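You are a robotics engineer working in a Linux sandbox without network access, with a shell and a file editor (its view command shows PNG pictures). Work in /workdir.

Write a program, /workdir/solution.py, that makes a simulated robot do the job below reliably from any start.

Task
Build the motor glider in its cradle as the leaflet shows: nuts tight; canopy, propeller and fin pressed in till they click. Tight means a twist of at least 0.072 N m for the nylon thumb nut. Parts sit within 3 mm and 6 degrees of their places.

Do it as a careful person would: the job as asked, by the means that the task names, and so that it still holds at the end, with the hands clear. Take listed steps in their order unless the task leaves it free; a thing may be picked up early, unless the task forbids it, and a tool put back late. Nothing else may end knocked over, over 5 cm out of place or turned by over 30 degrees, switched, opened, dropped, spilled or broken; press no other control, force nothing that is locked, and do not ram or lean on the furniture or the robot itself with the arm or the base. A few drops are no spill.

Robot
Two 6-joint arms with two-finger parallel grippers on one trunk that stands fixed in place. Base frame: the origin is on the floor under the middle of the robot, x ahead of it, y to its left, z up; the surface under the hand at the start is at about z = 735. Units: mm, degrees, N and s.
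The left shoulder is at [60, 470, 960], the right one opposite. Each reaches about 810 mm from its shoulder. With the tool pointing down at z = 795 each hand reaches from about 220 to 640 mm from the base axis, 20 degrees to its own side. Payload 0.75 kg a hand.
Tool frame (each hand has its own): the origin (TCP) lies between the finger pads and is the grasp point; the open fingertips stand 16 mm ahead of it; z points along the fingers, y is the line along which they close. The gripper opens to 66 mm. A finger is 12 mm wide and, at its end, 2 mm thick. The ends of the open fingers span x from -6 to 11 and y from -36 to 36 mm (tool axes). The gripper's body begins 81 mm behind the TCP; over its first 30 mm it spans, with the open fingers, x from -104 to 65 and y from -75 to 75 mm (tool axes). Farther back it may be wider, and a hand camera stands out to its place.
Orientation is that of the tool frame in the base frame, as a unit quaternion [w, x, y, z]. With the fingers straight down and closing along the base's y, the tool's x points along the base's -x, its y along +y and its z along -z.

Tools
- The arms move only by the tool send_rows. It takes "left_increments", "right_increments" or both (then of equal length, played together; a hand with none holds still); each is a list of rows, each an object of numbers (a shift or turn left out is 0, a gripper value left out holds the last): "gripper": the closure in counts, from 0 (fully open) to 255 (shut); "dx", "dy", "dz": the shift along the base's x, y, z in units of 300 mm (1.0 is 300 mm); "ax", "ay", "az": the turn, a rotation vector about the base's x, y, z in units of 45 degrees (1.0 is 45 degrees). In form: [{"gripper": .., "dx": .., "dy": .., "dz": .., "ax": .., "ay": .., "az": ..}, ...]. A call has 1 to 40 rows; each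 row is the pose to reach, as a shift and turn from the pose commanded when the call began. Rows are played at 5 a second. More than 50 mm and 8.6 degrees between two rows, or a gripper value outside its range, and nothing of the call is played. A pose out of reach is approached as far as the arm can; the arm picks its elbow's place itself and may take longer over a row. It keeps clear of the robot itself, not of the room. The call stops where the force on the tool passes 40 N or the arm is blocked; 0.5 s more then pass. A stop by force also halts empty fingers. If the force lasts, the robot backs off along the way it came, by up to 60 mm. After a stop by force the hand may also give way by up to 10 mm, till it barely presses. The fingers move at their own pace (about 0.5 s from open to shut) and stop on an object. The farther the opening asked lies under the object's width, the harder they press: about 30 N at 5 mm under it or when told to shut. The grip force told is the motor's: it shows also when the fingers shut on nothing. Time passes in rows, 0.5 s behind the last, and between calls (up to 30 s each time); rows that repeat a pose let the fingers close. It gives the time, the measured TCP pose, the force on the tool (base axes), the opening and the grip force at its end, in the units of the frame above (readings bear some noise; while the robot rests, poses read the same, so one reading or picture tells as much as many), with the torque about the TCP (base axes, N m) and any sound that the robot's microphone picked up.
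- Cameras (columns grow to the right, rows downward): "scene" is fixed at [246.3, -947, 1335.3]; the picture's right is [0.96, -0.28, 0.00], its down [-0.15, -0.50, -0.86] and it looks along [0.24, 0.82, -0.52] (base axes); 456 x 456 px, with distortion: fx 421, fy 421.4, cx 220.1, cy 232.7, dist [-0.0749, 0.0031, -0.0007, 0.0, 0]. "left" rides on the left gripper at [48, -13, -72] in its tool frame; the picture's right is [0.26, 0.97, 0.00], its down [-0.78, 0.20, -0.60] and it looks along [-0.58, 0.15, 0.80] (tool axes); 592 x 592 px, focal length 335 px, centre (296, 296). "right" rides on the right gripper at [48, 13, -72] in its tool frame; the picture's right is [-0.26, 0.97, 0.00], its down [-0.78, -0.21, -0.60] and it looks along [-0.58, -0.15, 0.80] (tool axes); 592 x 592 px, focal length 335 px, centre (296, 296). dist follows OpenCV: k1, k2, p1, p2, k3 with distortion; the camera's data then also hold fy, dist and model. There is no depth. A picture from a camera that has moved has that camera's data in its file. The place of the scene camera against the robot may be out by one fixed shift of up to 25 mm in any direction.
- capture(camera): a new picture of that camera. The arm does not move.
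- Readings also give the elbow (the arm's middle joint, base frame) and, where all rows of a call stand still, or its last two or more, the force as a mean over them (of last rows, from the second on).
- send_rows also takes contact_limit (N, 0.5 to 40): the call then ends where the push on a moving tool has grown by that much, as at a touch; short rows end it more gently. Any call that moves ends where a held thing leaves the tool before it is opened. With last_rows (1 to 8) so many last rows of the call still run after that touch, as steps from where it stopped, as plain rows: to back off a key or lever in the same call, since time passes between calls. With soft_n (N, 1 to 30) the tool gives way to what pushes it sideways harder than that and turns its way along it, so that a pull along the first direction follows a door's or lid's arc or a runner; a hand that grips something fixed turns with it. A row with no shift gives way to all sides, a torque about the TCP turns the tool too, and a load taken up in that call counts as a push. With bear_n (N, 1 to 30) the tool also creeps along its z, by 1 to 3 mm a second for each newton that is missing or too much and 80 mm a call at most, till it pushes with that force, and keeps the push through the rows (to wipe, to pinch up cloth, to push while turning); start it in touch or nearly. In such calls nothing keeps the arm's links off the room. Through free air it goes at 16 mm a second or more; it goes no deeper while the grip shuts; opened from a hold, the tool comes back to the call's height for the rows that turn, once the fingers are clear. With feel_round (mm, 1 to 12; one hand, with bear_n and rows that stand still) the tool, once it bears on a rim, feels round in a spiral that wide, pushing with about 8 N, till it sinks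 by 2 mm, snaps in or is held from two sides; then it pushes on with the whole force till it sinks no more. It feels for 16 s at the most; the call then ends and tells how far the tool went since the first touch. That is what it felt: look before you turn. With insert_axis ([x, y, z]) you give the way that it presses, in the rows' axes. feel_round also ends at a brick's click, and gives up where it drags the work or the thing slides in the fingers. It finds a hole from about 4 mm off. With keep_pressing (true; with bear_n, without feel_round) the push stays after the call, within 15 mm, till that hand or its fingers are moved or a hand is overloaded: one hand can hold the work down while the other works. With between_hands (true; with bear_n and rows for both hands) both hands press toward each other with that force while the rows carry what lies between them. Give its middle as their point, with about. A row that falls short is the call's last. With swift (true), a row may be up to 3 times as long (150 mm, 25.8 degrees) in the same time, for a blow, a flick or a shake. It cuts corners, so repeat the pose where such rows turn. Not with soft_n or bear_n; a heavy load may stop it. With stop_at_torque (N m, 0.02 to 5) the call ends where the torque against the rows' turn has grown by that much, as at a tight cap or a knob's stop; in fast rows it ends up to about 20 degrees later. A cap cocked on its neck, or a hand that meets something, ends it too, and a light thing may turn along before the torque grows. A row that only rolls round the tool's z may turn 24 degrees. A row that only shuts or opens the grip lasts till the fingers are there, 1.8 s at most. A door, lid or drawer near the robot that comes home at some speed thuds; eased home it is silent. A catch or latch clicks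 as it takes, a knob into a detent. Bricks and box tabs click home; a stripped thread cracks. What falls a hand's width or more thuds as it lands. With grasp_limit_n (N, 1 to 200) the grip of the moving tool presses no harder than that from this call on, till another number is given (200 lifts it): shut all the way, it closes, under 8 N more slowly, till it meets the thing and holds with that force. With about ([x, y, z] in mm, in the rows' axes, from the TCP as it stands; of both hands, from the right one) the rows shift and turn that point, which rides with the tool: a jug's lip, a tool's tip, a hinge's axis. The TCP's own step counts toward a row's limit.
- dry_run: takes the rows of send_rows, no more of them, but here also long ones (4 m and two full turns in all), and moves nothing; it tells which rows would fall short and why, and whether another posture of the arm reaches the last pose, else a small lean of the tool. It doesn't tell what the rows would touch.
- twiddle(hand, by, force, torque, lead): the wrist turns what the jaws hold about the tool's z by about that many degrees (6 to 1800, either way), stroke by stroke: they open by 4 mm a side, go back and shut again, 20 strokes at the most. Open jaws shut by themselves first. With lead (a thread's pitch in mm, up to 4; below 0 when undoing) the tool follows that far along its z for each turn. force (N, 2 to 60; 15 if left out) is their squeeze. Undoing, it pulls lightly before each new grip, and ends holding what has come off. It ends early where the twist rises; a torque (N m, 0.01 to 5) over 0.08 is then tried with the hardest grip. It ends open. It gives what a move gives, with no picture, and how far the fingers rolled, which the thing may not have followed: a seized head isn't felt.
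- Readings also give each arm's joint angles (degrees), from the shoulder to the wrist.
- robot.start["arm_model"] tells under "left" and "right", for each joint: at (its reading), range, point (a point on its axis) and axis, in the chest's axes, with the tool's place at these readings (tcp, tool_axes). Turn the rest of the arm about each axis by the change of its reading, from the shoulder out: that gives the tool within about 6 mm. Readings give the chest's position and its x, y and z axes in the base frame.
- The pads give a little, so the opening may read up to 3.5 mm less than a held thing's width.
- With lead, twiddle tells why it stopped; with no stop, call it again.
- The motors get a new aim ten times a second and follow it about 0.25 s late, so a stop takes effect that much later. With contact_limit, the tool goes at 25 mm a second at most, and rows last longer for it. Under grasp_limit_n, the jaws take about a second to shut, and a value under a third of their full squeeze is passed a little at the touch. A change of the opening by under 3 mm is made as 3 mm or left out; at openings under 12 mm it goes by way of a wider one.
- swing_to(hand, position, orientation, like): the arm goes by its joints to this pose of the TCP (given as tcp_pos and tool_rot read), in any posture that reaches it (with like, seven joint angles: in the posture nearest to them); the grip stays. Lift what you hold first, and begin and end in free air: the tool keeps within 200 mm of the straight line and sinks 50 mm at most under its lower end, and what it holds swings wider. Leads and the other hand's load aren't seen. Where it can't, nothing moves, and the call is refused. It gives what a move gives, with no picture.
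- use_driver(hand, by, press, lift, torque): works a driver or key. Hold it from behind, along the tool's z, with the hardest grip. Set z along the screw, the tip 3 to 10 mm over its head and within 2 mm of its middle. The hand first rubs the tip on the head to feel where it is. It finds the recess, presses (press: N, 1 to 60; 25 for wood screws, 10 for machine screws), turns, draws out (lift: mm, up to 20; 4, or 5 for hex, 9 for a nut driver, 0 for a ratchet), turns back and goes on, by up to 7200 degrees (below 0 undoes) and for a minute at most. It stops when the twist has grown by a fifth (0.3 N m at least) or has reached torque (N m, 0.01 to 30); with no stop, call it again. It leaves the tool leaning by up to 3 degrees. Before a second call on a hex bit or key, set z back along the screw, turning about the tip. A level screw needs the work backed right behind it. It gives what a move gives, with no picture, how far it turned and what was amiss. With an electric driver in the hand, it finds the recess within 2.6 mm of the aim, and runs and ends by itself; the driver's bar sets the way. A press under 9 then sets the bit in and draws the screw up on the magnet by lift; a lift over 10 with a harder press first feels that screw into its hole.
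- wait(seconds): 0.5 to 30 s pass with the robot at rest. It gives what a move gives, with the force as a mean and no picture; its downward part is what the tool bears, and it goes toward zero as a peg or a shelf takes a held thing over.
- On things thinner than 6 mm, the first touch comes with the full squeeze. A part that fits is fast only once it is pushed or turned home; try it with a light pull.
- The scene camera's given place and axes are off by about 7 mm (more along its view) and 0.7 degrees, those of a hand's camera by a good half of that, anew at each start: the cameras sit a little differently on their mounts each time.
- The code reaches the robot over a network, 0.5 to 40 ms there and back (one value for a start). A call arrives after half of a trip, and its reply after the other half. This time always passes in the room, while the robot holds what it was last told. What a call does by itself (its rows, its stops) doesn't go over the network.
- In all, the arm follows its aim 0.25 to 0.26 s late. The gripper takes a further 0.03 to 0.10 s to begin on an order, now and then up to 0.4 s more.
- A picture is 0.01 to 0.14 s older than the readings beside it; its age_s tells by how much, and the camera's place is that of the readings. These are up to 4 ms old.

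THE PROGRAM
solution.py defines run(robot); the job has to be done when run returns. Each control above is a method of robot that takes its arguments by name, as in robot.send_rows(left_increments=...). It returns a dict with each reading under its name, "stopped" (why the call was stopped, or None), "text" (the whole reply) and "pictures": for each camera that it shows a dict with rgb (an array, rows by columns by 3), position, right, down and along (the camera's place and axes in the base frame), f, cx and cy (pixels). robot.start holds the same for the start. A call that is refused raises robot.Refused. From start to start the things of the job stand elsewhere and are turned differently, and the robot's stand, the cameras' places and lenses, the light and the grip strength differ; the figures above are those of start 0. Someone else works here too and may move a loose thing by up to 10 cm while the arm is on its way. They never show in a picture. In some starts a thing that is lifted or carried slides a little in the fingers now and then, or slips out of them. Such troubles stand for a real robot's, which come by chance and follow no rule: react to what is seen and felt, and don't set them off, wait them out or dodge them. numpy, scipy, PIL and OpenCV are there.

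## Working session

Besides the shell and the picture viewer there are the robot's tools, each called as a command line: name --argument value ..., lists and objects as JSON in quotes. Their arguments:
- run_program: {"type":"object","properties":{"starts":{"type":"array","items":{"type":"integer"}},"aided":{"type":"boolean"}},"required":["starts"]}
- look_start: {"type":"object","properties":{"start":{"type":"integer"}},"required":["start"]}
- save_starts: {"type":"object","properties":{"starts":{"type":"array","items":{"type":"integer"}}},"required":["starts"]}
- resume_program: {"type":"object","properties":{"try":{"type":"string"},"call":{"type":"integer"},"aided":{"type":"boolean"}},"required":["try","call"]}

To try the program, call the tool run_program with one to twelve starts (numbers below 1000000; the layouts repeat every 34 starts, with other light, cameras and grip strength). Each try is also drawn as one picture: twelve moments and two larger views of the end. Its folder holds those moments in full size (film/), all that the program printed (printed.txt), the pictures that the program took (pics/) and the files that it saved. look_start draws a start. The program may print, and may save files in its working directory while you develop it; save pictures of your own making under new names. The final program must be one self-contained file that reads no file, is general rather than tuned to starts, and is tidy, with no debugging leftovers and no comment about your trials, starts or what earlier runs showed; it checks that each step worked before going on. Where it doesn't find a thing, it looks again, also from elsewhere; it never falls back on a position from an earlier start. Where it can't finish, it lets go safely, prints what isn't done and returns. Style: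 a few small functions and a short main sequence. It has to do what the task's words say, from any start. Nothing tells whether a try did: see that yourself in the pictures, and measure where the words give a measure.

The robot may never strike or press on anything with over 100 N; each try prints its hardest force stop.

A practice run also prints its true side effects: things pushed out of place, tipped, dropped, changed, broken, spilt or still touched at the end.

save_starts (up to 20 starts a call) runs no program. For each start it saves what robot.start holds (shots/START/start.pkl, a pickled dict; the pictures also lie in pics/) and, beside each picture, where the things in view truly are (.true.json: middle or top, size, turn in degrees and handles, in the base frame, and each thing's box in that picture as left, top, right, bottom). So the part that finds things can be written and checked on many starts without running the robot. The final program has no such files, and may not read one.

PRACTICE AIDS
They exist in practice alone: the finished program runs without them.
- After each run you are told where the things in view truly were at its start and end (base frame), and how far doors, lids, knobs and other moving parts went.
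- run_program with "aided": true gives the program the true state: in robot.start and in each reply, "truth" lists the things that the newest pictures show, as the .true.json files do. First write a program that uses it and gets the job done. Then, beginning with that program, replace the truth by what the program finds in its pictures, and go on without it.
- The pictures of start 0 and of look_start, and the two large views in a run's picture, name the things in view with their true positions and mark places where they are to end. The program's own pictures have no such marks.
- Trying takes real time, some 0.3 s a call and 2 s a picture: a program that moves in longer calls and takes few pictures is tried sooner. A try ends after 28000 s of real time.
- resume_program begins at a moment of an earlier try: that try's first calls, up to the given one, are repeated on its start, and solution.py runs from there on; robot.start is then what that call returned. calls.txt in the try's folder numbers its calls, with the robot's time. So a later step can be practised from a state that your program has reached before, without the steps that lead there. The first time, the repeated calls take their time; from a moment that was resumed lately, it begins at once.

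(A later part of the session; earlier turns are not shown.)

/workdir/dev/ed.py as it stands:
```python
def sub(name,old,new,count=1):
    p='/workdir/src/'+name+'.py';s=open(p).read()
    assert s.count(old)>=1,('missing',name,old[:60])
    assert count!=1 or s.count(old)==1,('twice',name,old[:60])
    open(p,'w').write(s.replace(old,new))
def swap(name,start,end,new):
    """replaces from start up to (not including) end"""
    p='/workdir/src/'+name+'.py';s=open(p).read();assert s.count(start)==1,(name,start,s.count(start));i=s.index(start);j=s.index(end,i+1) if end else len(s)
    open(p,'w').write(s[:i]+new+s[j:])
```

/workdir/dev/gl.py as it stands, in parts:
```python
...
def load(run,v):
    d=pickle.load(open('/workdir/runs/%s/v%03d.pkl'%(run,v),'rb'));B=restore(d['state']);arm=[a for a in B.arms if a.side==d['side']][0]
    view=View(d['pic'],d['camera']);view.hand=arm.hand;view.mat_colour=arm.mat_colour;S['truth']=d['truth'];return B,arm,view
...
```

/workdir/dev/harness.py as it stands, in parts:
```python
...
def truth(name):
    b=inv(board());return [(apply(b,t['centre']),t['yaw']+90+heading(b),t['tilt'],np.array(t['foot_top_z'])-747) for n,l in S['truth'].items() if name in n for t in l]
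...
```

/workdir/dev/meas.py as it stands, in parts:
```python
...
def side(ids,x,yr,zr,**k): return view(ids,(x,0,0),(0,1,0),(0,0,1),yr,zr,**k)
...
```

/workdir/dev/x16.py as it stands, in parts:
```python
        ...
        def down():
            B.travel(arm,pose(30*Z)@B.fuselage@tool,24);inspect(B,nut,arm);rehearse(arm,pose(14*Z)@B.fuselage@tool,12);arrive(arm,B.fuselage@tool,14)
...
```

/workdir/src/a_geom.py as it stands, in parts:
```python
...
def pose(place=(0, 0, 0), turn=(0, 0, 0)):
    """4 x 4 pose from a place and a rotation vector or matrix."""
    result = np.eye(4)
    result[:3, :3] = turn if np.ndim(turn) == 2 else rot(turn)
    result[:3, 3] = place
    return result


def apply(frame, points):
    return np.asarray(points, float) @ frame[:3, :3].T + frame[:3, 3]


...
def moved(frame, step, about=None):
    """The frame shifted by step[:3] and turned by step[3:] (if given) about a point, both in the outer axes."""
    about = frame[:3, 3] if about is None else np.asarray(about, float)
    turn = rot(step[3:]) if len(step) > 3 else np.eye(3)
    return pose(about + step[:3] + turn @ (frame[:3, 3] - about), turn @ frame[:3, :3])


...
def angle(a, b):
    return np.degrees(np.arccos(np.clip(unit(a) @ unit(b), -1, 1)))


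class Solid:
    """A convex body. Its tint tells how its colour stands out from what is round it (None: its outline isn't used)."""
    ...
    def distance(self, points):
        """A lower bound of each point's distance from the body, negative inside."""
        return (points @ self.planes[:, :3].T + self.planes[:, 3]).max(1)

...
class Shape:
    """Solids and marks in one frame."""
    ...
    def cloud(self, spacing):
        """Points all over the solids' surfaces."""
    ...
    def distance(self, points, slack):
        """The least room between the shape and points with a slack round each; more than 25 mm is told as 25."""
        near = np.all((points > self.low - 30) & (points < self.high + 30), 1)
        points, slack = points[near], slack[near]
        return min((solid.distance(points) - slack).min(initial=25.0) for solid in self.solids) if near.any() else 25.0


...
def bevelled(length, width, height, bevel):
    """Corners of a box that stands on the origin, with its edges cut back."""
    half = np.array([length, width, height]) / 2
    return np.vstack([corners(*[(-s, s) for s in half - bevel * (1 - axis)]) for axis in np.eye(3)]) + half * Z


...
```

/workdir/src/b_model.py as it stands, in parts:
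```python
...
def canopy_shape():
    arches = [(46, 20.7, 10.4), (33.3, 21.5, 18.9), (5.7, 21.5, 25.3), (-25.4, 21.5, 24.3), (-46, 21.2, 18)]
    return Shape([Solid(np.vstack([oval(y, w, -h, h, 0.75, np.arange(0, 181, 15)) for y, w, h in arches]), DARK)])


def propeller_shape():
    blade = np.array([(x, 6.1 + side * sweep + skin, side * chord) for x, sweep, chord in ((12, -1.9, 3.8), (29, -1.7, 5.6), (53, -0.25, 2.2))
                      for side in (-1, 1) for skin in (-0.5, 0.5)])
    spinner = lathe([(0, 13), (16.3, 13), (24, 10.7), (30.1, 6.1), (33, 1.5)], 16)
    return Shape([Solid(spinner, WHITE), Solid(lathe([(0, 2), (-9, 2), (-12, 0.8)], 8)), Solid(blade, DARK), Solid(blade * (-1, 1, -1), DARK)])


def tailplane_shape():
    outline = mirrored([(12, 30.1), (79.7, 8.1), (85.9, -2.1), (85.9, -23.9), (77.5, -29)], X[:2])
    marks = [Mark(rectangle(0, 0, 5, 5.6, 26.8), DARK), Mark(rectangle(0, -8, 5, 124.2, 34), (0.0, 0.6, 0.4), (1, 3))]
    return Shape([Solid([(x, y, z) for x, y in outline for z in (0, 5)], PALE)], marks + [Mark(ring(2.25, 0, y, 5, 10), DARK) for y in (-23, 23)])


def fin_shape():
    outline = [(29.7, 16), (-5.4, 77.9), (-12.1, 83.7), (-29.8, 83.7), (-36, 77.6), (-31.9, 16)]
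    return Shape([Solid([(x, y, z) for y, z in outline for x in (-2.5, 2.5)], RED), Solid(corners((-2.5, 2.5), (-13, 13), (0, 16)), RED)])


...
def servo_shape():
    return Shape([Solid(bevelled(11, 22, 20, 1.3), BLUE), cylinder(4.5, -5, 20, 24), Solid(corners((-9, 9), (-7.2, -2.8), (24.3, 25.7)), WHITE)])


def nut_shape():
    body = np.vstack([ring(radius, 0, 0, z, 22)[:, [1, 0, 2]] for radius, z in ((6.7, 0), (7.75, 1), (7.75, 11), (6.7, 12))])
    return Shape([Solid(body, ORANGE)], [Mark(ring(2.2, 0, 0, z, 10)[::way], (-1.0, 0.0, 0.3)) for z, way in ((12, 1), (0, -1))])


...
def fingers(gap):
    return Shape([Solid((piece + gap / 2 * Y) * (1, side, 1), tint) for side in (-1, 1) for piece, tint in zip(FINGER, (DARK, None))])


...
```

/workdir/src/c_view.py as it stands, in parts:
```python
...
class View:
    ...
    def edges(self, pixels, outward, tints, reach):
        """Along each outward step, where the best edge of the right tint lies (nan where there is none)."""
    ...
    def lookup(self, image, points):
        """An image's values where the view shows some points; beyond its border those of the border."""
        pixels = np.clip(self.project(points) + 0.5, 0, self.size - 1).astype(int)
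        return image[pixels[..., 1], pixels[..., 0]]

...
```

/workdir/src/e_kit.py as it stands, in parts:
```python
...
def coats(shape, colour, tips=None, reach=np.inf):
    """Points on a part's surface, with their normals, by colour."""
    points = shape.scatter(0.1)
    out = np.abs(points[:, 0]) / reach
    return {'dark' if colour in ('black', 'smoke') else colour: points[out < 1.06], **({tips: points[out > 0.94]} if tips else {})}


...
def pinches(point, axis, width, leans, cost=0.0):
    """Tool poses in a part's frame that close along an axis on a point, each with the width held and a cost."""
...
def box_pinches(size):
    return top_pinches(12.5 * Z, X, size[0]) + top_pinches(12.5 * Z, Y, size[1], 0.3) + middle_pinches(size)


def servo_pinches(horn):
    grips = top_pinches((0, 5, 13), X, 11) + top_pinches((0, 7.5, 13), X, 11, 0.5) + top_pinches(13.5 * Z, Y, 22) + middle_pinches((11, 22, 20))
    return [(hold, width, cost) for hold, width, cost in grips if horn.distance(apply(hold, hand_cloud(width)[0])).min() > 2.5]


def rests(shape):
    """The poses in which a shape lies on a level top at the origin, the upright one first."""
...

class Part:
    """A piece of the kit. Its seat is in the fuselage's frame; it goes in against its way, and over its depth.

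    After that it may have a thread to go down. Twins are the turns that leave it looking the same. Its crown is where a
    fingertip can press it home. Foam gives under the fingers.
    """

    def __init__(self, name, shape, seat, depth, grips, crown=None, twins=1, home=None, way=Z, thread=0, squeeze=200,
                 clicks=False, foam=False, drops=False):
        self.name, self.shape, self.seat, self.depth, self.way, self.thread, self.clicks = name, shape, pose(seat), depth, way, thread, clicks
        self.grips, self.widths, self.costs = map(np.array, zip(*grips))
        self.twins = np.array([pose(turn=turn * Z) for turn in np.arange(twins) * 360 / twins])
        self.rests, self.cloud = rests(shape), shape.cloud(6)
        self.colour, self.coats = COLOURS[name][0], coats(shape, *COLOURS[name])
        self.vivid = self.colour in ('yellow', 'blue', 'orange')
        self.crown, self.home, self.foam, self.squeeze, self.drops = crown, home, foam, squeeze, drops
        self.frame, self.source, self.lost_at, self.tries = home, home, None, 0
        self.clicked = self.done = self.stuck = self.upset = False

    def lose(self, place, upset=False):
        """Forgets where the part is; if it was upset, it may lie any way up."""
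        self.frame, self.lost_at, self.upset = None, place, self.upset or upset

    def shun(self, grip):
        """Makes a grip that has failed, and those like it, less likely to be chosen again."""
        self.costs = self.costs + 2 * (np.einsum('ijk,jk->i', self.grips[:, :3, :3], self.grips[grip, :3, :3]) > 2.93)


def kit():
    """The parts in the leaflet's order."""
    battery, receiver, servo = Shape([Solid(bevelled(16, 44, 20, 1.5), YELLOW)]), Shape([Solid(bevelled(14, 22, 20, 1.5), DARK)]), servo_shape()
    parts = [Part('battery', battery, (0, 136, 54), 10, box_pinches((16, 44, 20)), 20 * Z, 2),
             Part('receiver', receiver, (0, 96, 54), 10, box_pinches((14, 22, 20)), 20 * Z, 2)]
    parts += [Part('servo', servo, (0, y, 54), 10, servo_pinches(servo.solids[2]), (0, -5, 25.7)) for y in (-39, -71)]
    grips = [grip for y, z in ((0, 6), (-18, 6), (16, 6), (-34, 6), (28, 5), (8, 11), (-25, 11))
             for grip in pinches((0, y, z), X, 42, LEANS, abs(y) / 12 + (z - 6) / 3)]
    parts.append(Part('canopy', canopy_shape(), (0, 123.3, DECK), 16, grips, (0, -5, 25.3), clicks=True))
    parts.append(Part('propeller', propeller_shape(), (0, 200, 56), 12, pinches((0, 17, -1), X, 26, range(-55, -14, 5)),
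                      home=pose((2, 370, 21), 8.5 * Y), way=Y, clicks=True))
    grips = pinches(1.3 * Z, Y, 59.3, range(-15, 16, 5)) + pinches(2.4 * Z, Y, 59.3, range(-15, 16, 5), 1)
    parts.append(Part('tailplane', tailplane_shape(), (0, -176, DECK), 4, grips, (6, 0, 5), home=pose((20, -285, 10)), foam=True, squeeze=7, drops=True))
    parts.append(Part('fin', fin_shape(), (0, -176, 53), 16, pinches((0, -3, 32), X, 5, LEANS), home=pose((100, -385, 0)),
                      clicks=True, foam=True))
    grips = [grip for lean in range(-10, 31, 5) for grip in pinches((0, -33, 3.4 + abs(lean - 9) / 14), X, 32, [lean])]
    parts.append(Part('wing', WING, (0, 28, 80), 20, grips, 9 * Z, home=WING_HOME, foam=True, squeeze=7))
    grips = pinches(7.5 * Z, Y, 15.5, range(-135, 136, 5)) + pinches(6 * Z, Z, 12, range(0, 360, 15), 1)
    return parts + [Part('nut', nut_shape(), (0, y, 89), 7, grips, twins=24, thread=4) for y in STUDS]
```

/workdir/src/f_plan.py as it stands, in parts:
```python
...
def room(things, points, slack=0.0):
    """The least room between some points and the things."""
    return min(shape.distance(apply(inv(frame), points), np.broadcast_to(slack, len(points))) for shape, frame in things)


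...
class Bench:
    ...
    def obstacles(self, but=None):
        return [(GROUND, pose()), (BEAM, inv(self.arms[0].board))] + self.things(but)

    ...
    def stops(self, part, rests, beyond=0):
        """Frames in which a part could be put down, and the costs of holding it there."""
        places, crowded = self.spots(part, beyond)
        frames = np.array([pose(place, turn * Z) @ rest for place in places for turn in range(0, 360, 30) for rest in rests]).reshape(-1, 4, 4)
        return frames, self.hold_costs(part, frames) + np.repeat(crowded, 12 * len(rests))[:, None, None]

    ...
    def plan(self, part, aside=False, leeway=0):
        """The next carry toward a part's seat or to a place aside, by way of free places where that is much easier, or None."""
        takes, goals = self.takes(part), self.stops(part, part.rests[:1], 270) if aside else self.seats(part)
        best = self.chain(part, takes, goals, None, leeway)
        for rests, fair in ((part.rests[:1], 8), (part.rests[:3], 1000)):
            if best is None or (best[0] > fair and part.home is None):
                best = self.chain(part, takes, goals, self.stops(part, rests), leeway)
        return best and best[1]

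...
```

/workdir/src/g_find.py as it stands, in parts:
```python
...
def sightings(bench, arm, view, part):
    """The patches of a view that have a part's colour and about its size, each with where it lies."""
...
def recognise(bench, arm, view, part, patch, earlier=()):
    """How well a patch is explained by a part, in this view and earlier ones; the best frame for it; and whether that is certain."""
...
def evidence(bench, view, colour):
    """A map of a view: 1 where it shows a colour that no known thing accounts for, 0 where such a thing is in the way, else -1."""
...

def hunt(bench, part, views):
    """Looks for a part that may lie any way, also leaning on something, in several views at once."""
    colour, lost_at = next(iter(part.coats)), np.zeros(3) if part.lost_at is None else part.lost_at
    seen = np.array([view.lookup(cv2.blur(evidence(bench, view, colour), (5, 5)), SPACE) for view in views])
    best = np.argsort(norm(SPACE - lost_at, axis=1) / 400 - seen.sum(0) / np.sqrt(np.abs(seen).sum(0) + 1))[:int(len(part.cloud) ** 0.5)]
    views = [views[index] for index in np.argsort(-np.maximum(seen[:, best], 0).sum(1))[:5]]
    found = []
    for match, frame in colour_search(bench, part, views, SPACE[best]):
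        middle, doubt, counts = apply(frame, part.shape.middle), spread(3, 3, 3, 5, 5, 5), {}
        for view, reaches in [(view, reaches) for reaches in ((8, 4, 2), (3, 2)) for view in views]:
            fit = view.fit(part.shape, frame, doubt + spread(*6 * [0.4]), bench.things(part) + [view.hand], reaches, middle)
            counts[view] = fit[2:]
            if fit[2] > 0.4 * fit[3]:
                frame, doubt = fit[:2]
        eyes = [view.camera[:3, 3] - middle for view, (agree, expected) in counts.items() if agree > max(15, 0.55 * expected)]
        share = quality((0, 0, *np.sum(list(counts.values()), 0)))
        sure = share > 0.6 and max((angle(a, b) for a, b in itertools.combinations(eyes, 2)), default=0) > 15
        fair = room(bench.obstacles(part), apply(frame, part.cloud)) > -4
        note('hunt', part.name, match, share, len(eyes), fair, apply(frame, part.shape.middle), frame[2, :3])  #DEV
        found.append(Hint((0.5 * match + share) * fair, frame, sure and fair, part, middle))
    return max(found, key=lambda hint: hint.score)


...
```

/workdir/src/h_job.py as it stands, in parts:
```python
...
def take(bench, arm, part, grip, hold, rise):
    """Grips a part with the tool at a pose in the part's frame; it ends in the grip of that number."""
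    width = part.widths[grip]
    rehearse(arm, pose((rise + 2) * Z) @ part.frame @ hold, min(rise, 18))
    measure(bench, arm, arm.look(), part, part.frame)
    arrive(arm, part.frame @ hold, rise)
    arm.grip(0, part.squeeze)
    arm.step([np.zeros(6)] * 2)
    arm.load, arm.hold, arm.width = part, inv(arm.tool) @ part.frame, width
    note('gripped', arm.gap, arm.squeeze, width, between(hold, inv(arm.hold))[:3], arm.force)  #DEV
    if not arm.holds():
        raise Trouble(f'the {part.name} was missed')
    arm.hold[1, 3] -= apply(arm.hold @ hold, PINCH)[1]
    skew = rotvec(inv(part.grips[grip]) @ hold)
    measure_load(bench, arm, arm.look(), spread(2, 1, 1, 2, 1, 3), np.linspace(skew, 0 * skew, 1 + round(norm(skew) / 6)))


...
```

```bash
cd /workdir; cat src/i_main.py; cat dev/x14.py; cat dev/harness.py
```

```text
from h_job import *  #DEV


# ---------------------------------------------------------------- the job

def plan_carry(bench, part, aside):
    """Finds a part and a way to carry it; if there is none, draws the board nearer or lets the fingers graze things."""
    while True:
        search(bench, [part])
        if plan := bench.plan(part, aside):
            return plan
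        nearer = max(bench.board_distance() - 45, NEAREST, bench.board_home[0] - LONGEST_PULL)
        if nearer > bench.board_distance() - 16 or not draw_board(bench, nearer):
            break
    if plan := bench.plan(part, aside, 2.5) or bench.plan(part, aside, 5):
        return plan
    part.lose(part.frame[:3, 3])
    raise Trouble(f'the {part.name} cannot be reached')


def carry(bench, part, aside=False):
    """Picks a part up. Gives the arm if its grip suits the seat; else puts the part where it can be taken better."""
    arm, grip, part.frame, hold, gap, goal, last = plan_carry(bench, part, aside)
    note('PLAN', part.name, arm.side, grip, last, angle((part.frame @ hold)[:3, 2], -Z), angle((goal @ part.grips[grip])[:3, 2], -Z), goal[:3, 3])  #DEV
    rise = approach(bench, arm, part, grip, hold, gap)
    try:
        take(bench, arm, part, grip, hold, rise)
    except Trouble:
        part.shun(grip)
        raise
    lift(bench, arm)
    if last and not aside:
        part.seat = pose(part.seat[:3, 3], (inv(bench.fuselage) @ goal)[:3, :3])
        return arm
    put_down(bench, arm, goal)
    return None


def keep_in_reach(bench, nut):
    """Moves a nut aside if the wing would be in the way of taking it."""
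    for attempt in range(3):
        search(bench, [nut])
        if not bench.stays_in_reach(nut):
            carry(bench, nut, True)


def let_go(bench, arm):
    """Leaves the held part at its seat, and looks how it lies unless it has clicked."""
    part = arm.load
    release(bench, arm)
    if bench.other(arm).aim is not None:
        withdraw(bench.other(arm))
    if not part.clicked:
        inspect(bench, part, arm)


def seat(bench, part):
    """Fetches a part and puts it in its seat."""
    arm = next(filter(None, (carry(bench, part) for _ in range(4))), None)
    if arm is None:
        raise Trouble(f'no good grip on the {part.name}')
    if not part.way @ Z:
        hold_board(bench, bench.other(arm))
    across = np.cross(part.way, X)
    for dither in (0 * X, 0 * X) if part.drops else 1.2 * np.array([0 * X, 0 * X, X, across, 0 * X]):
        hover(bench, arm)
        note('CP', 'over%d' % bench.parts.index(part))  #DEV
        if poise(bench, arm) if part.drops else enter(bench, arm, dither) and (part.thread or press(bench, arm)):
            return let_go(bench, arm)
        arm.relax()
        arm.glide(pose((part.depth + 10) * part.way) @ arm.tool)
    raise Trouble(f'the {part.name} does not go in')


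def push_home(bench, part):
    """Presses a part that is in its seat all the way in."""
    if part.crown is not None:
        inspect(bench, part, tamp(bench, part))
    else:
        arm, grip, part.frame, hold, gap, *_ = plan_carry(bench, part, False)
        if not part.way @ Z:
            hold_board(bench, bench.other(arm))
        take(bench, arm, part, grip, hold, approach(bench, arm, part, grip, hold, gap))
        press(bench, arm)
        let_go(bench, arm)
    part.clicked |= part.clicks and is_flush(bench, part)


def install(bench, part):
    """Builds one part in, and makes sure of it."""
    search(bench, [part])
    if part.stuck or not (part.clicked or entered(bench, part)):
        part.stuck = False
        seat(bench, part)
    if part.thread and entered(bench, part):
        note('CP', 'on%d' % bench.parts.index(part))  #DEV
        tighten(bench, part)
    elif entered(bench, part) and not is_home(bench, part):
        push_home(bench, part)
        part.stuck = not is_home(bench, part)
    if not is_home(bench, part):
        raise Trouble(f'the {part.name} does not sit right')
    bench.set_done(part, True)
    note('CP', 'done%d' % bench.parts.index(part))  #DEV


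def recheck(bench, part):
    """Looks at a part that was built in, presses it if it is one that clicks, and takes it off the list if it is not home."""
    bench.set_done(part, False)
    part.frame, part.clicked = bench.fuselage @ part.seat, False
    inspect(bench, part)
    if part.clicks and entered(bench, part):
        push_home(bench, part)
        part.clicked |= bool(misfit(bench, part)[0] < 3)
    bench.set_done(part, is_home(bench, part))


def secure(bench):
    """Presses the parts that click again while one was heard to pop out, and the propeller if the glider has slid forward."""
    for name in ('canopy', 'fin', 'propeller'):
        for part in bench.parts:
            if part.name == name and part.done and (bench.unsnapped() > 0 or name == 'propeller' and bench.fuselage[1, 3] > 2.5):
                recheck(bench, part)


def recover(bench):
    """Gets both hands empty and clear after something has gone wrong."""
    for arm in sorted(bench.arms, key=lambda arm: arm.load is not None):
        arm.relax()
        part, pinch = arm.load, apply(arm.tool, PINCH)
        if part is not None and (part.clicked or arm.holds() and part.frame is not None):
            release(bench, arm)
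        elif part is not None and arm.holds():
            arm.glide(pose((part.depth + 10) * part.way + 10 * Z) @ arm.tool)
            put_down(bench, arm, part.source)
            if part.home is None:
                part.lose(part.frame[:3, 3], True)
        elif part is not None or pinch[2] < 130:
            arm.load = None
            arm.grip(min(max(arm.gap, arm.width if part else 0) + 8, 66))
            arm.glide(pose(45 * Z) @ arm.tool)
            if part is not None:
                part.lose(pinch, True)
                if norm((pinch - seat_at(bench, part, 0)[:3, 3])[:2]) < part.shape.solids[0].radius + 8:
                    part.frame = seat_at(bench, part, 0)
                    inspect(bench, part)


def persist(bench, tries, task, *arguments):
    """Does a task, again after each mishap; tells whether it got done."""
    for attempt in range(tries):
        try:
            if bench.upset:
                recover(bench)
            bench.upset = False
            task(bench, *arguments)
            return True
        except Exception as trouble:
            print(f'{task.__name__}: {trouble}')
            note('TROUBLE', task.__name__, trouble if isinstance(trouble, Trouble) else __import__('traceback').format_exc())  #DEV
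            bench.upset = True
    return False


def build(bench):
    """Builds the parts in, in the leaflet's order, as far as that works."""
    while (part := next((part for part in bench.parts if not part.done), None)) and part.tries < 12:
        before, part.tries = bench.parts[bench.parts.index(part) - 1], part.tries + 1
        if part.name == 'propeller' and part.tries == 1:
            for nut in bench.parts[-2:]:
                persist(bench, 3, keep_in_reach, nut)
        if part.tries % 4 == 3 and before.done and not before.clicks:
            persist(bench, 1, recheck, before)
        elif persist(bench, 1, install, part):
            persist(bench, 1, secure)


def park_both(bench):
    bench.park(*bench.arms)


def run(robot):
    bench = Bench(robot)
    if persist(bench, 3, wake):
        persist(bench, 3, draw_board, HANDY)
        note('CP', 'pulled')  #DEV
        persist(bench, 1, search, bench.parts)
        note('CP', 'found')  #DEV
        build(bench)
        if not persist(bench, 3, return_board):
            print('Not done: putting the board back')
        persist(bench, 2, secure)
    persist(bench, 3, park_both)
    missing = [part.name for part in bench.parts if not part.done] + ['a click that has popped out'] * (bench.unsnapped() > 0)
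    print(f"Not done: {', '.join(missing)}" if missing else 'The glider is built.')
from harness import *
import i_main
def run(robot):
    R,B=begin(robot);S['limit']=2000;t0=time.time()
    i_main.Bench=lambda robot:B
    try: i_main.run(R)
    except Stop: say('STOPPED');print('STOPPED', [p.name for p in B.parts if not p.done])
    print('cpu %.0f real %.0f sim %.0f'%(time.process_time(),time.time()-t0,S['t']))
import sys,os,pickle,time,re
sys.path[:0]=['/workdir/src','/workdir/dev']
import numpy as np
np.set_printoptions(precision=2,suppress=True,linewidth=200)
import a_geom,d_arm,f_plan
from a_geom import *
S=dict(n=0,t=0,truth={},views=0,bench=None,tag='')
def fmt(a): return '%.2f'%a if isinstance(a,(float,np.floating)) else re.sub(r'\s+',' ',str(a))
def say(*a):
    if a[0]=='CP': return checkpoint(a[1])
    with open('log.txt','a') as f: f.write('%d %.0fs v%d '%(S['n'],S['t'],S['views']-1)+' '.join(map(fmt,a))+'\n')
    if a[0]=='TROUBLE' and 'Traceback' in str(a[-1]): print(a[-1]);checkpoint('crash');raise Stop()
a_geom.HOOKS[:]=[say]
class Stop(BaseException): pass
class Logged:
    def __init__(s,r): s.r=r;s.start=r.start;s.Refused=r.Refused;s.keep(r.start)
    def keep(s,r):
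        for t in r.get('truth') or []:
            old=[u for u in S['truth'].get(t['name'],[]) if norm(np.subtract(u['centre'],t['centre']))>15]
            S['truth'][t['name']]=([t]+old)[:2 if 'nut' in t['name'] or 'servo' in t['name'] else 1]
    def __getattr__(s,name):
        def call(**k):
            if S['t']>S.get('limit',1e9) or os.path.exists('/workdir/STOP') or os.path.exists('STOP'): raise Stop()
            r=getattr(s.r,name)(**k);S['n']+=1;S['t']=r.get('time',S['t']);s.keep(r)
            extra={a:b for a,b in r.items() if not a.startswith(('left','right','chest','time','text','stopped','pictures','truth','stops so','taken'))}
            if r.get('stopped') or extra: say('!!',r.get('stopped') or '',extra)
            if name!='capture':
                with open('calls.pkl','ab') as f: pickle.dump((S['n'],name,k,{a:b for a,b in r.items() if a not in('pictures','truth')}),f)
            return r
        return call
if not hasattr(d_arm.Arm,'look0'):
    d_arm.Arm.look0=d_arm.Arm.look
if not hasattr(d_arm.Arm,'calibrate0'): d_arm.Arm.calibrate0=d_arm.Arm.calibrate
def calibrate(self,camera,doubt):
    new=between(self.camera_at(self.errors),camera);self.calibrate0(camera,doubt);say('look',self.side[0],'new',new,'res',between(self.camera_at(self.errors),camera))
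d_arm.Arm.calibrate=calibrate
def look(self,picture=None,landmarks=None):
    picture=picture or self.capture();v=self.look0(picture,landmarks);B=S['bench']
    if not self.located: say('look',self.side[0],'no grid')
    dump(B,'v%03d.pkl'%S['views'],dict(pic=picture,camera=v.camera,side=self.side,truth=dict(S['truth'])));S['views']+=1
    return v
d_arm.Arm.look=look
def state(B):
    return dict(fuselage=B.fuselage,parts=[{k:v for k,v in p.__dict__.items() if k in('frame','done','seat','lost_at','source','clicked','stuck','upset','tries')} for p in B.parts],
      arms=[{k:(B.parts.index(v) if k=='load' and v is not None else v) for k,v in a.__dict__.items() if k!='robot'} for a in B.arms],extra={k:v for k,v in B.__dict__.items() if k not in('arms','parts','fuselage','robot','glider')})
def dump(B,name,more={}):
    pickle.dump(dict(state=state(B),n=S['n'],**more),open(name,'wb'))
def restore(st,robot=None):
    B=f_plan.Bench.__new__(f_plan.Bench);B.parts=f_plan.kit();B.fuselage=st['fuselage'];B.upset=False;B.arms=[];B.sounds={};B.__dict__.update(st.get('extra',{}))
    for p,d in zip(B.parts,st['parts']): p.__dict__.update({k:v for k,v in d.items() if k!='seat' or 'seat2' in st.get('extra',{})})
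    for d in st['arms']:
        a=d_arm.Arm.__new__(d_arm.Arm);a.aim=None;a.mount_quality=1;a.__dict__.update(d);a.sounds=B.sounds;a.robot=robot
        if a.load is not None: a.load=B.parts[a.load]
        if len(a.errors)==18:
            a.errors=np.r_[a.errors,np.zeros(6)];P=np.zeros((24,24));P[:18,:18]=a.error_doubt*4;P[18:,18:]=d_arm.SCATTER;a.error_doubt=P;a.looked_from=a.joints;a.ready=a.located=True
        B.arms.append(a)
    B.robot=robot;B.glider=f_plan.assembled([p for p in B.parts if p.done])
    return B
def checkpoint(name): say('CHECKPOINT',name,S['n']);dump(S['bench'],'cp_%s.pkl'%name)
def begin(robot,resume=None,n=None):
    R=Logged(robot)
    if resume:
        d=pickle.load(open(resume,'rb'));B=restore(d['state'],R);S['n']=n or d['n']
        for a in B.arms:
            if a.side+'_tcp_pos' in robot.start: a.read(robot.start)
    else: B=f_plan.Bench(R)
    B.seat2=1;S['bench']=B;return R,B
def board():
    t=S['truth']['blue project board'][0];return pose((*t['centre'][:2],747),(0,0,(t['yaw']+180)%180-90))
def from_truth(B,only=None):
    b=inv(board())
    for name in('battery','receiver','servo','canopy','nut'):
        P=[p for p in B.parts if p.name==name and not p.done and (only is None or p is only)];T=[t for n,l in S['truth'].items() if name in n for t in l if t['centre'][2]<790]
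        for p,t in zip(P,T): p.frame=b@pose((*t['centre'][:2],t['foot_top_z'][0]),(0,0,t['yaw']+90))
def truth(name):
    b=inv(board());return [(apply(b,t['centre']),t['yaw']+90+heading(b),t['tilt'],np.array(t['foot_top_z'])-747) for n,l in S['truth'].items() if name in n for t in l]
def start_no(): return int(os.getcwd().split('start')[-1])
```

```bash
cd /workdir; sed -n 238,276p src/c_view.py; sed -n 1,24p src/d_arm.py; cat dev/hu.py dev/gl.py dev/ed.py; cat dev/x15.py; ls runs | tail -30 | tr '\n' ' '
```

```text
        votes, spots = np.where(self.board_mask()[sparse[:, 1], sparse[:, 0]], 1, -0.5), self.on_level(sparse, 0)
        shifts, eye, tries = np.arange(-250, 251, 5), self.camera[:3, 3], []
        odds = np.add.outer(shifts ** 2 / doubt[0, 0], shifts ** 2 / doubt[1, 1])
        for turn in range(-12, 13, 2):
            turned_spots = (spots - eye) @ rot(turn * Z).T + eye
            on_x, on_y = [1.0 * (np.abs(turned_spots[:, i] + shifts[:, None]) < BOARD_HALF[i]) for i in (0, 1)]
            scores = on_x * votes @ on_y.T - odds - turn ** 2 / doubt[5, 5]
            i, j = np.unravel_index(scores.argmax(), scores.shape)
            tries.append((scores[i, j], np.array([shifts[i], shifts[j], 0, 0, 0, turn])))
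        shifted = moved(self.camera, max(tries, key=lambda entry: entry[0])[1])
        tilted = [moved(shifted, (0, 0, 0, *tilt, 0), shifted[:3, 3] * (1, 1, 0)) for tilt in ((0, 0), (3, 3), (3, -3), (-3, 3), (-3, -3))]
        fits = [self.fit(landmarks, self.camera @ inv(camera), doubt, [hand], (32, 20, 12, 6, 3, 2), eye) for camera in [self.camera] + tilted]
        frame, sure, agree, expected = max(fits, key=lambda fit: fit[2])
        self.camera = inv(frame) @ self.camera
        return 4 * sure + spread(1, 1, 1, 0.2, 0.2, 0.2) if agree > max(100, 0.6 * expected) else None

    def fit_grid(self, doubt):
        """Refines the camera's pose from the grid; returns the weight of that measurement, or None if there is none."""
        pixels, directions = self.grid_lines()
        steep = self.rays(pixels)[:, 2] < -0.3
        pixels, directions, guess = pixels[steep], directions[steep], self.camera
        if len(pixels) < 100:
            return None
        planes = unit(np.cross(self.rays(pixels), self.rays(pixels + directions)))
        axes = (np.abs(planes[:, 1]) < np.abs(planes[:, 0])).astype(int)
        straight = np.abs(planes[np.arange(len(axes)), axes]) < 0.12
        pixels, along = pixels[straight], np.eye(3)[axes[straight]]
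        for scale in (8, 5, 3, 2, 1, 1, 0.6, 0.6):
            rays, spots = self.rays(pixels), self.on_level(pixels, 0)
            for i, lines in enumerate(GRID):
                spots[:, i] = np.where(along[:, i], spots[:, i], lines[np.abs(spots[:, i, None] - lines).argmin(1)])
            planes = np.cross(spots - self.camera[:3, 3], along)
            gain = self.focal / norm((planes @ self.camera[:3, :3])[:, :2], axis=1) / (rays @ self.camera[:3, 2])
            miss = gain * np.sum(planes * rays, 1)
            slopes = gain[:, None] * np.c_[np.cross(rays, along), np.radians(np.cross(rays, planes))]
            weighted = slopes.T / (1 + (miss / scale) ** 2) ** 2 / 4
            self.camera = moved(self.camera, -np.linalg.solve(weighted @ slopes + inv(doubt) / 4, weighted @ miss + inv(doubt) / 4 @ between(guess, self.camera)))
        agree = np.abs(miss) < 1.2
        return weighted @ slopes + inv(doubt) / 4 if agree.sum() > 80 and agree.mean() > 0.6 else None
from c_view import *  #DEV


# ---------------------------------------------------------------- the arms

UPPER_ARM, FOREARM, HAND = np.array([59.55, 0.0, 300.0]), 300.0, 199.8
LOWEST, HIGHEST = np.array([-120, -90, 18, -150, 12, -166]), np.array([120, 66, 160, 150, 120, 166])
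STICTION = np.array([0.23, 0.42, 0.3, 0.07, 0.07, 0.07])
STIFFNESS = np.radians([43, 265, 227, 78, 37, 10.4]) * 1000
SCATTER = spread(0.8, 0.8, 0.8, 0.25, 0.25, 0.25)


def tool_for(joints):
    """The tool's pose, from the shoulder."""
    upper = rot(joints[0] * Z) @ rot(joints[1] * Y)
    fore = upper @ rot(joints[2] * Y)
    hand = fore @ rot(joints[3] * Z) @ rot(joints[4] * Y) @ rot(joints[5] * Z)
    return pose(upper @ UPPER_ARM + FOREARM * fore[:, 2] + HAND * hand[:, 2], hand)


def joints_for(tools):
    """Joint angles for one or many tool poses; out of reach the arm is stretched toward them."""
    wrist = tools[..., :3, 3] - HAND * tools[..., :3, 2]
    (x, y, z), far, upper, crook = np.moveaxis(wrist, -1, 0), norm(wrist, axis=-1), norm(UPPER_ARM), np.arctan2(*UPPER_ARM[::2])
from gl import *
def test(run,name,v0,counts,verbose=False):
    for n in counts:
        L=[load(run,v) for v in range(v0,v0+n)];B,arm,_=L[-1];part=[p for p in B.parts if p.name==name and not p.done][0];part.frame=None
        a_geom.HOOKS[:]=[lambda *a:print('     ',*map(fmt,a[2:]))] if verbose else []
        t=time.time();h=hunt(B,part,[l[2] for l in L]);dt=time.time()-t;a_geom.HOOKS[:]=[]
        P=apply(h.frame,part.shape.points);T=min(truth(name),key=lambda t:norm(t[0]-h.spot))
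        print(run,name,n,'%.2f'%h.score,h.sure,'mid',apply(h.frame,part.shape.middle).round(),'z %.0f %.0f'%(P[:,2].min(),P[:,2].max()),'tilt %.0f'%angle(h.frame[:3,2],Z),'| T',T[0].round(),T[3],T[2],'%.1fs'%dt)
if __name__=='__main__':
    for a in sys.argv[1:]:
        run,name,v0,c=a.split(':')[:4];test(run,name,int(v0),list(map(int,c.split(','))),a.count(':')>3)
import sys,time;from harness import *
from i_main import *
a_geom.HOOKS[:]=[]
def load(run,v):
    d=pickle.load(open('/workdir/runs/%s/v%03d.pkl'%(run,v),'rb'));B=restore(d['state']);arm=[a for a in B.arms if a.side==d['side']][0]
    view=View(d['pic'],d['camera']);view.hand=arm.hand;view.mat_colour=arm.mat_colour;S['truth']=d['truth'];return B,arm,view
if __name__=='__main__':
  for v in map(int,sys.argv[2:]):
    B,arm,view=load(sys.argv[1],v);others=[t for t in screens(B,arm) if t[0] is not B.glider];point=seat_at(B,arm.load,10)[:3,3] if arm.load else apply(arm.tool,PINCH)
    print(v,arm.side,B.fuselage[:3,3],truth('fusel')[0][0]);t=time.time()
    for y in range(0,33,4):
        f=view.fit(B.glider,moved(FUSELAGE_HOME,y*Y),spread(.7,2,2,.5,.7,.2),others,(10,5,3,2),point);print('  ',y,f[2:],between(FUSELAGE_HOME,f[0],point)[:3],end='')
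    print('\n',time.time()-t)
def sub(name,old,new,count=1):
    p='/workdir/src/'+name+'.py';s=open(p).read()
    assert s.count(old)>=1,('missing',name,old[:60])
    assert count!=1 or s.count(old)==1,('twice',name,old[:60])
    open(p,'w').write(s.replace(old,new))
def swap(name,start,end,new):
    """replaces from start up to (not including) end"""
    p='/workdir/src/'+name+'.py';s=open(p).read();assert s.count(start)==1,(name,start,s.count(start));i=s.index(start);j=s.index(end,i+1) if end else len(s)
    open(p,'w').write(s[:i]+new+s[j:])
from harness import *
import i_main
from i_main import *
from tp import rel
def run(robot):
    R,B=begin(robot);S['limit']=300;k=start_no()%4
    try:
        wake(B);draw_board(B,HANDY)
        p=B.parts[6];p.squeeze=(200,200,7,4)[k]
        arm=carry(B,p)
        hover(B,arm)
        if k==0:
            for g in (42,48,52,55,56.5):
                arm.step([np.zeros(6)]*4,np.linspace(arm.gap,g,4));say('open',g,arm.gap,arm.squeeze)
        if k==1:
            for f in (20,12,7,4):
                arm.step([np.zeros(6)]*4,0,grasp_limit_n=f);say('limit',f,arm.gap,arm.squeeze)
        check_load(B,arm,.3,.3);say('T0',arm.gap,arm.squeeze,rel(S['truth'],'tailpl'))
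        say('poised',poise(B,arm),arm.gap,arm.squeeze)
        say('CP','poised')
        g=arm.gap;part=p;part.frame,arm.load=arm.tool@arm.hold,None
        arm.step([np.zeros(6)]*12,np.linspace(g,63,12))
        arm.look();say('T1',arm.gap,rel(S['truth'],'tailpl'))
        arm.glide(pose(35*Z)@arm.tool,66)
        inspect(B,p,arm);say('T2',misfit(B,p),rel(S['truth'],'tailpl'))
    except (Stop,Trouble) as e: say('STOPPED',e)
047_start182 047_start183 047_start184 047_start185 047_start186 047_start187 048_start188 048_start189 048_start190 048_start191 048_start192 048_start193 048_start194 048_start195 048_start196 048_start197 048_start198 048_start204 049_start0 049_start1 049_start2 049_start3 049_start34 049_start35 050_start0 050_start34 050_start40 050_start6 050_start68 050_start74 
```

```bash
cd /workdir; cp -r src src_bak10; cd dev; cat > sg.py <<'E'
from gl import *
run,name,v0,v1=sys.argv[1],sys.argv[2],int(sys.argv[3]),int(sys.argv[4])
for v in range(v0,v1):
    B,arm,view=load(run,v);part=[p for p in B.parts if p.name==name and not p.done][0];part.frame=None
    print(v,arm.side[0],[ (s.round()[:2].tolist(),round(float(recognise(B,arm,view,part,p)[0]),2)) for p,s in sightings(B,arm,view,part)])
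print(truth(name))
E
python sg.py 048_start189 canopy 11 47; grep -c . ../runs/048_start189/log.txt; grep TROUBLE ../runs/048_start189/log.txt | head
```

```text
11 r [([-98.0, -341.0], 0.0), ([73.0, -259.0], 0.0), ([75.0, -258.0], 0.0)]
12 r [([-112.0, -216.0], 1.18), ([14.0, -91.0], 0.0), ([-108.0, -222.0], 0.0), ([-103.0, -266.0], 0.0), ([-114.0, -221.0], 0.0), ([-87.0, -288.0], 0.0)]
13 r [([-117.0, -216.0], 0.98), ([13.0, -82.0], 0.0)]
14 l []
15 l []
16 r [([14.0, -134.0], 0.0)]
17 r [([13.0, -89.0], 0.0)]
18 r [([11.0, -106.0], 0.0), ([-146.0, -125.0], 0.0), ([-149.0, -134.0], 0.0)]
19 r [([-85.0, -132.0], 0.0)]
20 l [([204.0, 438.0], 0.91), ([-130.0, 235.0], 0.0)]
21 l [([29.0, 177.0], 0.0), ([63.0, 313.0], 0.0), ([62.0, 325.0], 0.0), ([28.0, 170.0], 0.0), ([60.0, 351.0], 0.0)]
22 l [([201.0, 466.0], 0.0)]
23 l [([-83.0, -116.0], 0.0), ([-105.0, 209.0], 1.34), ([88.0, -264.0], 0.0), ([29.0, 188.0], 0.0), ([37.0, 62.0], 1.25)]
24 l [([91.0, -262.0], 0.0), ([32.0, 73.0], 0.95), ([26.0, -115.0], 1.0), ([30.0, 183.0], 0.0), ([27.0, 39.0], 0.0), ([25.0, -124.0], 0.0)]
25 l [([191.0, 450.0], 0.79), ([6.0, 105.0], 0.0)]
26 r [([-93.0, -178.0], 0.0)]
27 r []
28 l [([14.0, -102.0], 1.04), ([8.0, 182.0], 0.0), ([6.0, 48.0], 0.0), ([10.0, 34.0], 0.0), ([16.0, -80.0], 1.19), ([9.0, 115.0], 0.0)]
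29 r []
30 l [([207.0, 448.0], 0.75), ([-100.0, 222.0], 0.75), ([-101.0, 211.0], 0.0), ([-102.0, 218.0], 0.0), ([12.0, 194.0], 0.0)]
31 r [([219.0, 415.0], 1.15), ([200.0, 433.0], 0.0), ([196.0, 442.0], 0.0), ([29.0, -135.0], 0.0), ([21.0, -62.0], 0.0), ([25.0, -152.0], 0.0)]
32 l [([-77.0, 66.0], 0.0), ([89.0, -263.0], 0.0), ([-79.0, 70.0], 0.0), ([25.0, 189.0], 0.0), ([37.0, 49.0], 0.0), ([26.0, 182.0], 0.0), ([-44.0, -253.0], 0.0), ([46.0, -244.0], 0.0)]
33 r []
34 l [([211.0, 406.0], 0.0), ([246.0, 428.0], 0.0), ([9.0, 89.0], 1.41), ([-34.0, 173.0], 0.0), ([3.0, 180.0], 0.0), ([-65.0, 164.0], 0.0)]
35 l [([7.0, 78.0], 0.98)]
36 l [([211.0, 432.0], 1.21), ([191.0, 433.0], 0.0), ([28.0, 189.0], 0.0)]
37 r []
38 r [([11.0, -88.0], 0.0)]
39 l [([190.0, 462.0], 0.0)]
40 r [([216.0, 415.0], 1.15), ([206.0, 421.0], 0.71), ([-84.0, -120.0], 1.0), ([-86.0, -115.0], 0.0)]
41 r []
42 l [([-112.0, 226.0], 1.02), ([-2.0, 172.0], 0.0)]
43 l []
44 l [([216.0, 445.0], 0.0), ([225.0, 446.0], 0.0)]
45 r []
46 l [([198.0, 420.0], 0.0), ([207.0, 421.0], 0.0), ([-125.0, 230.0], 0.0), ([10.0, 187.0], 0.0), ([10.0, 180.0], 0.0), ([-123.0, 230.0], 0.0), ([11.0, 44.0], 0.0), ([5.0, 62.0], 1.16), ([10.0, 171.0], 0.0)]
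[(array([226.44, 438.36,   6.  ]), np.float64(44.0), 16, array([-12.,  24.]))]
2158
107 262s v46 TROUBLE search not found: canopy
289 626s v112 TROUBLE install not found: canopy
367 802s v148 TROUBLE install not found: canopy
449 996s v185 TROUBLE install not found: canopy
528 1177s v221 TROUBLE install not found: canopy
610 1371s v257 TROUBLE install not found: canopy
```

```bash
cd /workdir/dev; python - <<'E'
from ed import *
sub('g_find','''def hunt(bench, part, views):
    """Looks for a part that may lie any way, also leaning on something, in several views at once."""
    colour, lost_at = next(iter(part.coats)), np.zeros(3) if part.lost_at is None else part.lost_at
    seen = np.array([view.lookup(cv2.blur(evidence(bench, view, colour), (5, 5)), SPACE) for view in views])
    best = np.argsort(norm(SPACE - lost_at, axis=1) / 400 - seen.sum(0)''','''def hunt(bench, part, views, spot, reach):
    """Looks within about some reach of a spot for a part that may lie any way, also leaning on something, in several views at once."""
    seen = np.array([view.lookup(cv2.blur(evidence(bench, view, next(iter(part.coats))), (5, 5)), SPACE) for view in views])
    best = np.argsort(norm(SPACE - spot, axis=1) / reach - seen.sum(0)''')
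E
cat > hu.py <<'E'
from gl import *
def test(run,name,v0,counts,spot=None,verbose=False):
    for n in counts:
        L=[load(run,v) for v in range(v0,v0+n)];B,arm,_=L[-1];part=[p for p in B.parts if p.name==name and not p.done][0];part.frame=None
        a_geom.HOOKS[:]=[lambda *a:print('     ',*map(fmt,a[2:]))] if verbose else []
        t=time.time();h=hunt(B,part,[l[2] for l in L],*((np.r_[spot,8],15) if spot else (np.zeros(3) if part.lost_at is None else part.lost_at,400)));dt=time.time()-t;a_geom.HOOKS[:]=[]
        P=apply(h.frame,part.shape.points);T=min(truth(name),key=lambda t:norm(t[0]-h.spot))
        print(run,name,n,'%.2f'%h.score,h.sure,'mid',apply(h.frame,part.shape.middle).round(),'z %.0f %.0f'%(P[:,2].min(),P[:,2].max()),'tilt %.0f'%angle(h.frame[:3,2],Z),'| T',T[0].round(),T[3],T[2],'%.1fs'%dt)
if __name__=='__main__':
    for a in sys.argv[1:]:
        run,name,v0,c,*r=a.split(':');test(run,name,int(v0),list(map(int,c.split(','))),list(map(float,r[0].split(','))) if r and r[0] else None,len(r)>1)
E
python hu.py 048_start189:canopy:11:10,21,26,34:211,432 048_start189:canopy:11:26:211,432:v 048_start189:canopy:11:14:-105,209  048_start189:canopy:11:26:9,89
```

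```text
048_start189 canopy 10 0.00 False mid [231. 440.   0.] z -22 14 tilt 14 | T [226. 438.   6.] [-12.  24.] 16 1.2s
048_start189 canopy 21 1.20 True mid [224. 440.   6.] z -12 20 tilt 16 | T [226. 438.   6.] [-12.  24.] 16 2.1s
048_start189 canopy 26 1.27 True mid [225. 440.   6.] z -12 20 tilt 16 | T [226. 438.   6.] [-12.  24.] 16 2.3s
048_start189 canopy 34 0.97 False mid [225. 442.   3.] z -13 16 tilt 3 | T [226. 438.   6.] [-12.  24.] 16 2.8s
      0.90 0.81 5 True [224.57 439.87 6.11] [-0.27 0.01 0.96]
      0.90 0.65 5 False [223.54 438.67 5.12] [-0.08 0.01 1. ]
      0.89 0.82 5 True [224.54 439.92 6.11] [-0.28 0.01 0.96]
      0.90 0.82 5 True [224.53 439.92 6.11] [-0.28 0.01 0.96]
      0.88 0.82 5 True [224.53 439.94 6.09] [-0.28 0.01 0.96]
      0.89 0.82 5 True [224.53 439.93 6.09] [-0.28 0.01 0.96]
048_start189 canopy 26 1.27 True mid [225. 440.   6.] z -12 20 tilt 16 | T [226. 438.   6.] [-12.  24.] 16 2.5s
048_start189 canopy 14 0.00 False mid [-112.  192.   12.] z -13 27 tilt 16 | T [226. 438.   6.] [-12.  24.] 16 1.7s
048_start189 canopy 26 0.62 False mid [19. 74. 19.] z -2 33 tilt 16 | T [226. 438.   6.] [-12.  24.] 16 2.6s
```

```bash
cd /workdir/dev; python - <<'E'
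from ed import *
swap('e_kit','class Part:','    def lose(','''def spun(count, axis=Z, about=(0, 0, 0)):
    """The turns about an axis that leave a part looking the same."""
    return np.array([moved(pose(), np.r_[0, 0, 0, turn * axis], about) for turn in np.arange(count) * 360 / count])


class Part:
    """A piece of the kit. Its seat is in the fuselage's frame; it goes in against its way, and over its depth.

    After that it may have a thread to go down. Its crown is where a fingertip can press it home. Of its rests it can be
    put down on the steady ones. Foam gives under the fingers.
    """

    def __init__(self, name, shape, seat, depth, grips, crown=None, twins=spun(1), home=None, steady=(0, 1, 2), way=Z, thread=0,
                 clicks=False, foam=False, drops=False):
        self.name, self.shape, self.seat, self.depth, self.way, self.thread, self.clicks = name, shape, pose(seat), depth, way, thread, clicks
        self.grips, self.widths, self.costs = map(np.array, zip(*grips))
        self.rests, self.cloud, self.twins = rests(shape), shape.cloud(6), twins
        self.steady = [self.rests[index] for index in steady]
        self.colour, self.coats = COLOURS[name][0], coats(shape, *COLOURS[name])
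        self.vivid = self.colour in ('yellow', 'blue', 'orange')
        self.crown, self.home, self.foam, self.drops = crown, home, foam, drops
        self.frame, self.source, self.lost_at, self.tries = home, home, None, 0
        self.clicked = self.done = self.stuck = self.upset = False

''')
swap('e_kit','def kit():',None,'''def tailplane_pinches():
    grips = pinches(1.3 * Z, Y, 59.3, range(-15, 16, 5)) + pinches(2.4 * Z, Y, 59.3, range(-15, 16, 5), 1)
    return grips + [grip for lean in range(-45, 46, 5) if abs(lean) > 15 for grip in pinches((1.3 + abs(lean) / 16) * Z, Y, 59.3, [lean], 2)]


def fin_pinches():
    """Grips on its faces and, for when it lies flat, on its edges."""
    grips, across = pinches((0, -3, 32), X, 5, LEANS), rot(16.7 * X) @ Y
    for side, lean in itertools.product((-1, 1), range(0, 56, 5)):
        grips += pinches(((lean / 16 - 1.2) * -side, -11.5, 50), across, 43.5, [side * lean + 90 * (1 - side)], 3)
    return grips


def kit():
    """The parts in the leaflet's order."""
    battery, receiver, servo = Shape([Solid(bevelled(16, 44, 20, 1.5), YELLOW)]), Shape([Solid(bevelled(14, 22, 20, 1.5), DARK)]), servo_shape()
    parts = [Part('battery', battery, (0, 136, 54), 10, box_pinches((16, 44, 20)), 20 * Z, spun(2)),
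             Part('receiver', receiver, (0, 96, 54), 10, box_pinches((14, 22, 20)), 20 * Z, spun(2))]
    parts += [Part('servo', servo, (0, y, 54), 10, servo_pinches(servo.solids[2]), (0, -5, 25.7)) for y in (-39, -71)]
    grips = [grip for y, z in ((0, 6), (-18, 6), (16, 6), (-34, 6), (28, 5), (8, 11), (-25, 11))
             for grip in pinches((0, y, z), X, 42, LEANS, abs(y) / 12 + (z - 6) / 3)]
    parts.append(Part('canopy', canopy_shape(), (0, 123.3, DECK), 16, grips, (0, -5, 25.3), clicks=True))
    parts.append(Part('propeller', propeller_shape(), (0, 200, 56), 12, pinches((0, 17, -1), X, 26, range(-55, -14, 5)), None, spun(2, Y),
                      pose((2, 370, 21), 8.5 * Y), [0], way=Y, clicks=True))
    parts.append(Part('tailplane', tailplane_shape(), (0, -176, DECK), 4, tailplane_pinches(), (6, 0, 5), spun(2, Y, 2.5 * Z),
                      pose((20, -285, 10)), [0], foam=True, drops=True))
    parts.append(Part('fin', fin_shape(), (0, -176, 53), 16, fin_pinches(), home=pose((100, -385, 0)), steady=(1, 2), clicks=True, foam=True))
    grips = [grip for lean in range(-10, 31, 5) for grip in pinches((0, -33, 3.4 + abs(lean - 9) / 14), X, 32, [lean])]
    parts.append(Part('wing', WING, (0, 28, 80), 20, grips, 9 * Z, home=WING_HOME, steady=[0], foam=True))
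    grips = pinches(7.5 * Z, Y, 15.5, range(-135, 136, 5)) + pinches(6 * Z, Z, 12, range(0, 360, 15), 1)
    return parts + [Part('nut', nut_shape(), (0, y, 89), 7, grips, twins=spun(24), thread=4) for y in STUDS]
''')
sub('f_plan',"self.stops(part, part.rests[:1], 270)","self.stops(part, part.steady[:1], 270)")
sub('f_plan',"""((part.rests[:1], 8), (part.rests[:3], 1000)):
            if best is None or (best[0] > fair and part.home is None):""","""((part.steady[:1], 8), (part.steady, 1000)):
            if best is None or (best[0] > fair and (part.home is None or part.upset)):""")
sub('h_job',"arm.grip(0, part.squeeze)","arm.grip(0, 7 if part.foam and width > 10 else 200)")
sub('g_find',"fair = room(bench.obstacles(part), apply(frame, part.cloud)) > -4","fair = -4 < room(bench.obstacles(part), apply(frame, part.cloud)) < 5")
E
python - <<'E'
import sys;sys.path[:0]=['/workdir/src']
from i_main import *
np.set_printoptions(precision=2,suppress=True,linewidth=200)
f=kit()[7]
for g,w in list(zip(f.grips,f.widths))[46::8]: print(apply(g,PINCH),g[:3,2],g[:3,1],w)
# width of the outline along the closing line
a=rot(16.7*X)@Y
for z in (40,45,50,55,60):
    s=np.arange(-40,40,.05);P=np.array([0,-11.5,z])+s[:,None]*a;i=f.shape.solids[0].distance(P)<0;print(z,s[i].min(),s[i].max())
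E
```

```text
[ -1.2 -11.5  50. ] [-1.  0. -0.] [0.   0.96 0.29] 43.5
[  0.05 -11.5   50.  ] [-0.94  0.1  -0.33] [0.   0.96 0.29] 43.5
[  1.3 -11.5  50. ] [-0.77  0.18 -0.62] [0.   0.96 0.29] 43.5
[  1.2 -11.5  50. ] [1. 0. 0.] [0.   0.96 0.29] 43.5
[ -0.05 -11.5   50.  ] [ 0.94  0.1  -0.33] [0.   0.96 0.29] 43.5
[ -1.3 -11.5  50. ] [ 0.77  0.18 -0.62] [0.   0.96 0.29] 43.5
40 -22.500000000000995 24.599999999996328
45 -22.850000000000975 22.049999999996473
50 -23.150000000000958 19.549999999996615
55 -23.500000000000938 16.99999999999676
60 -23.850000000000918 14.449999999996905
```

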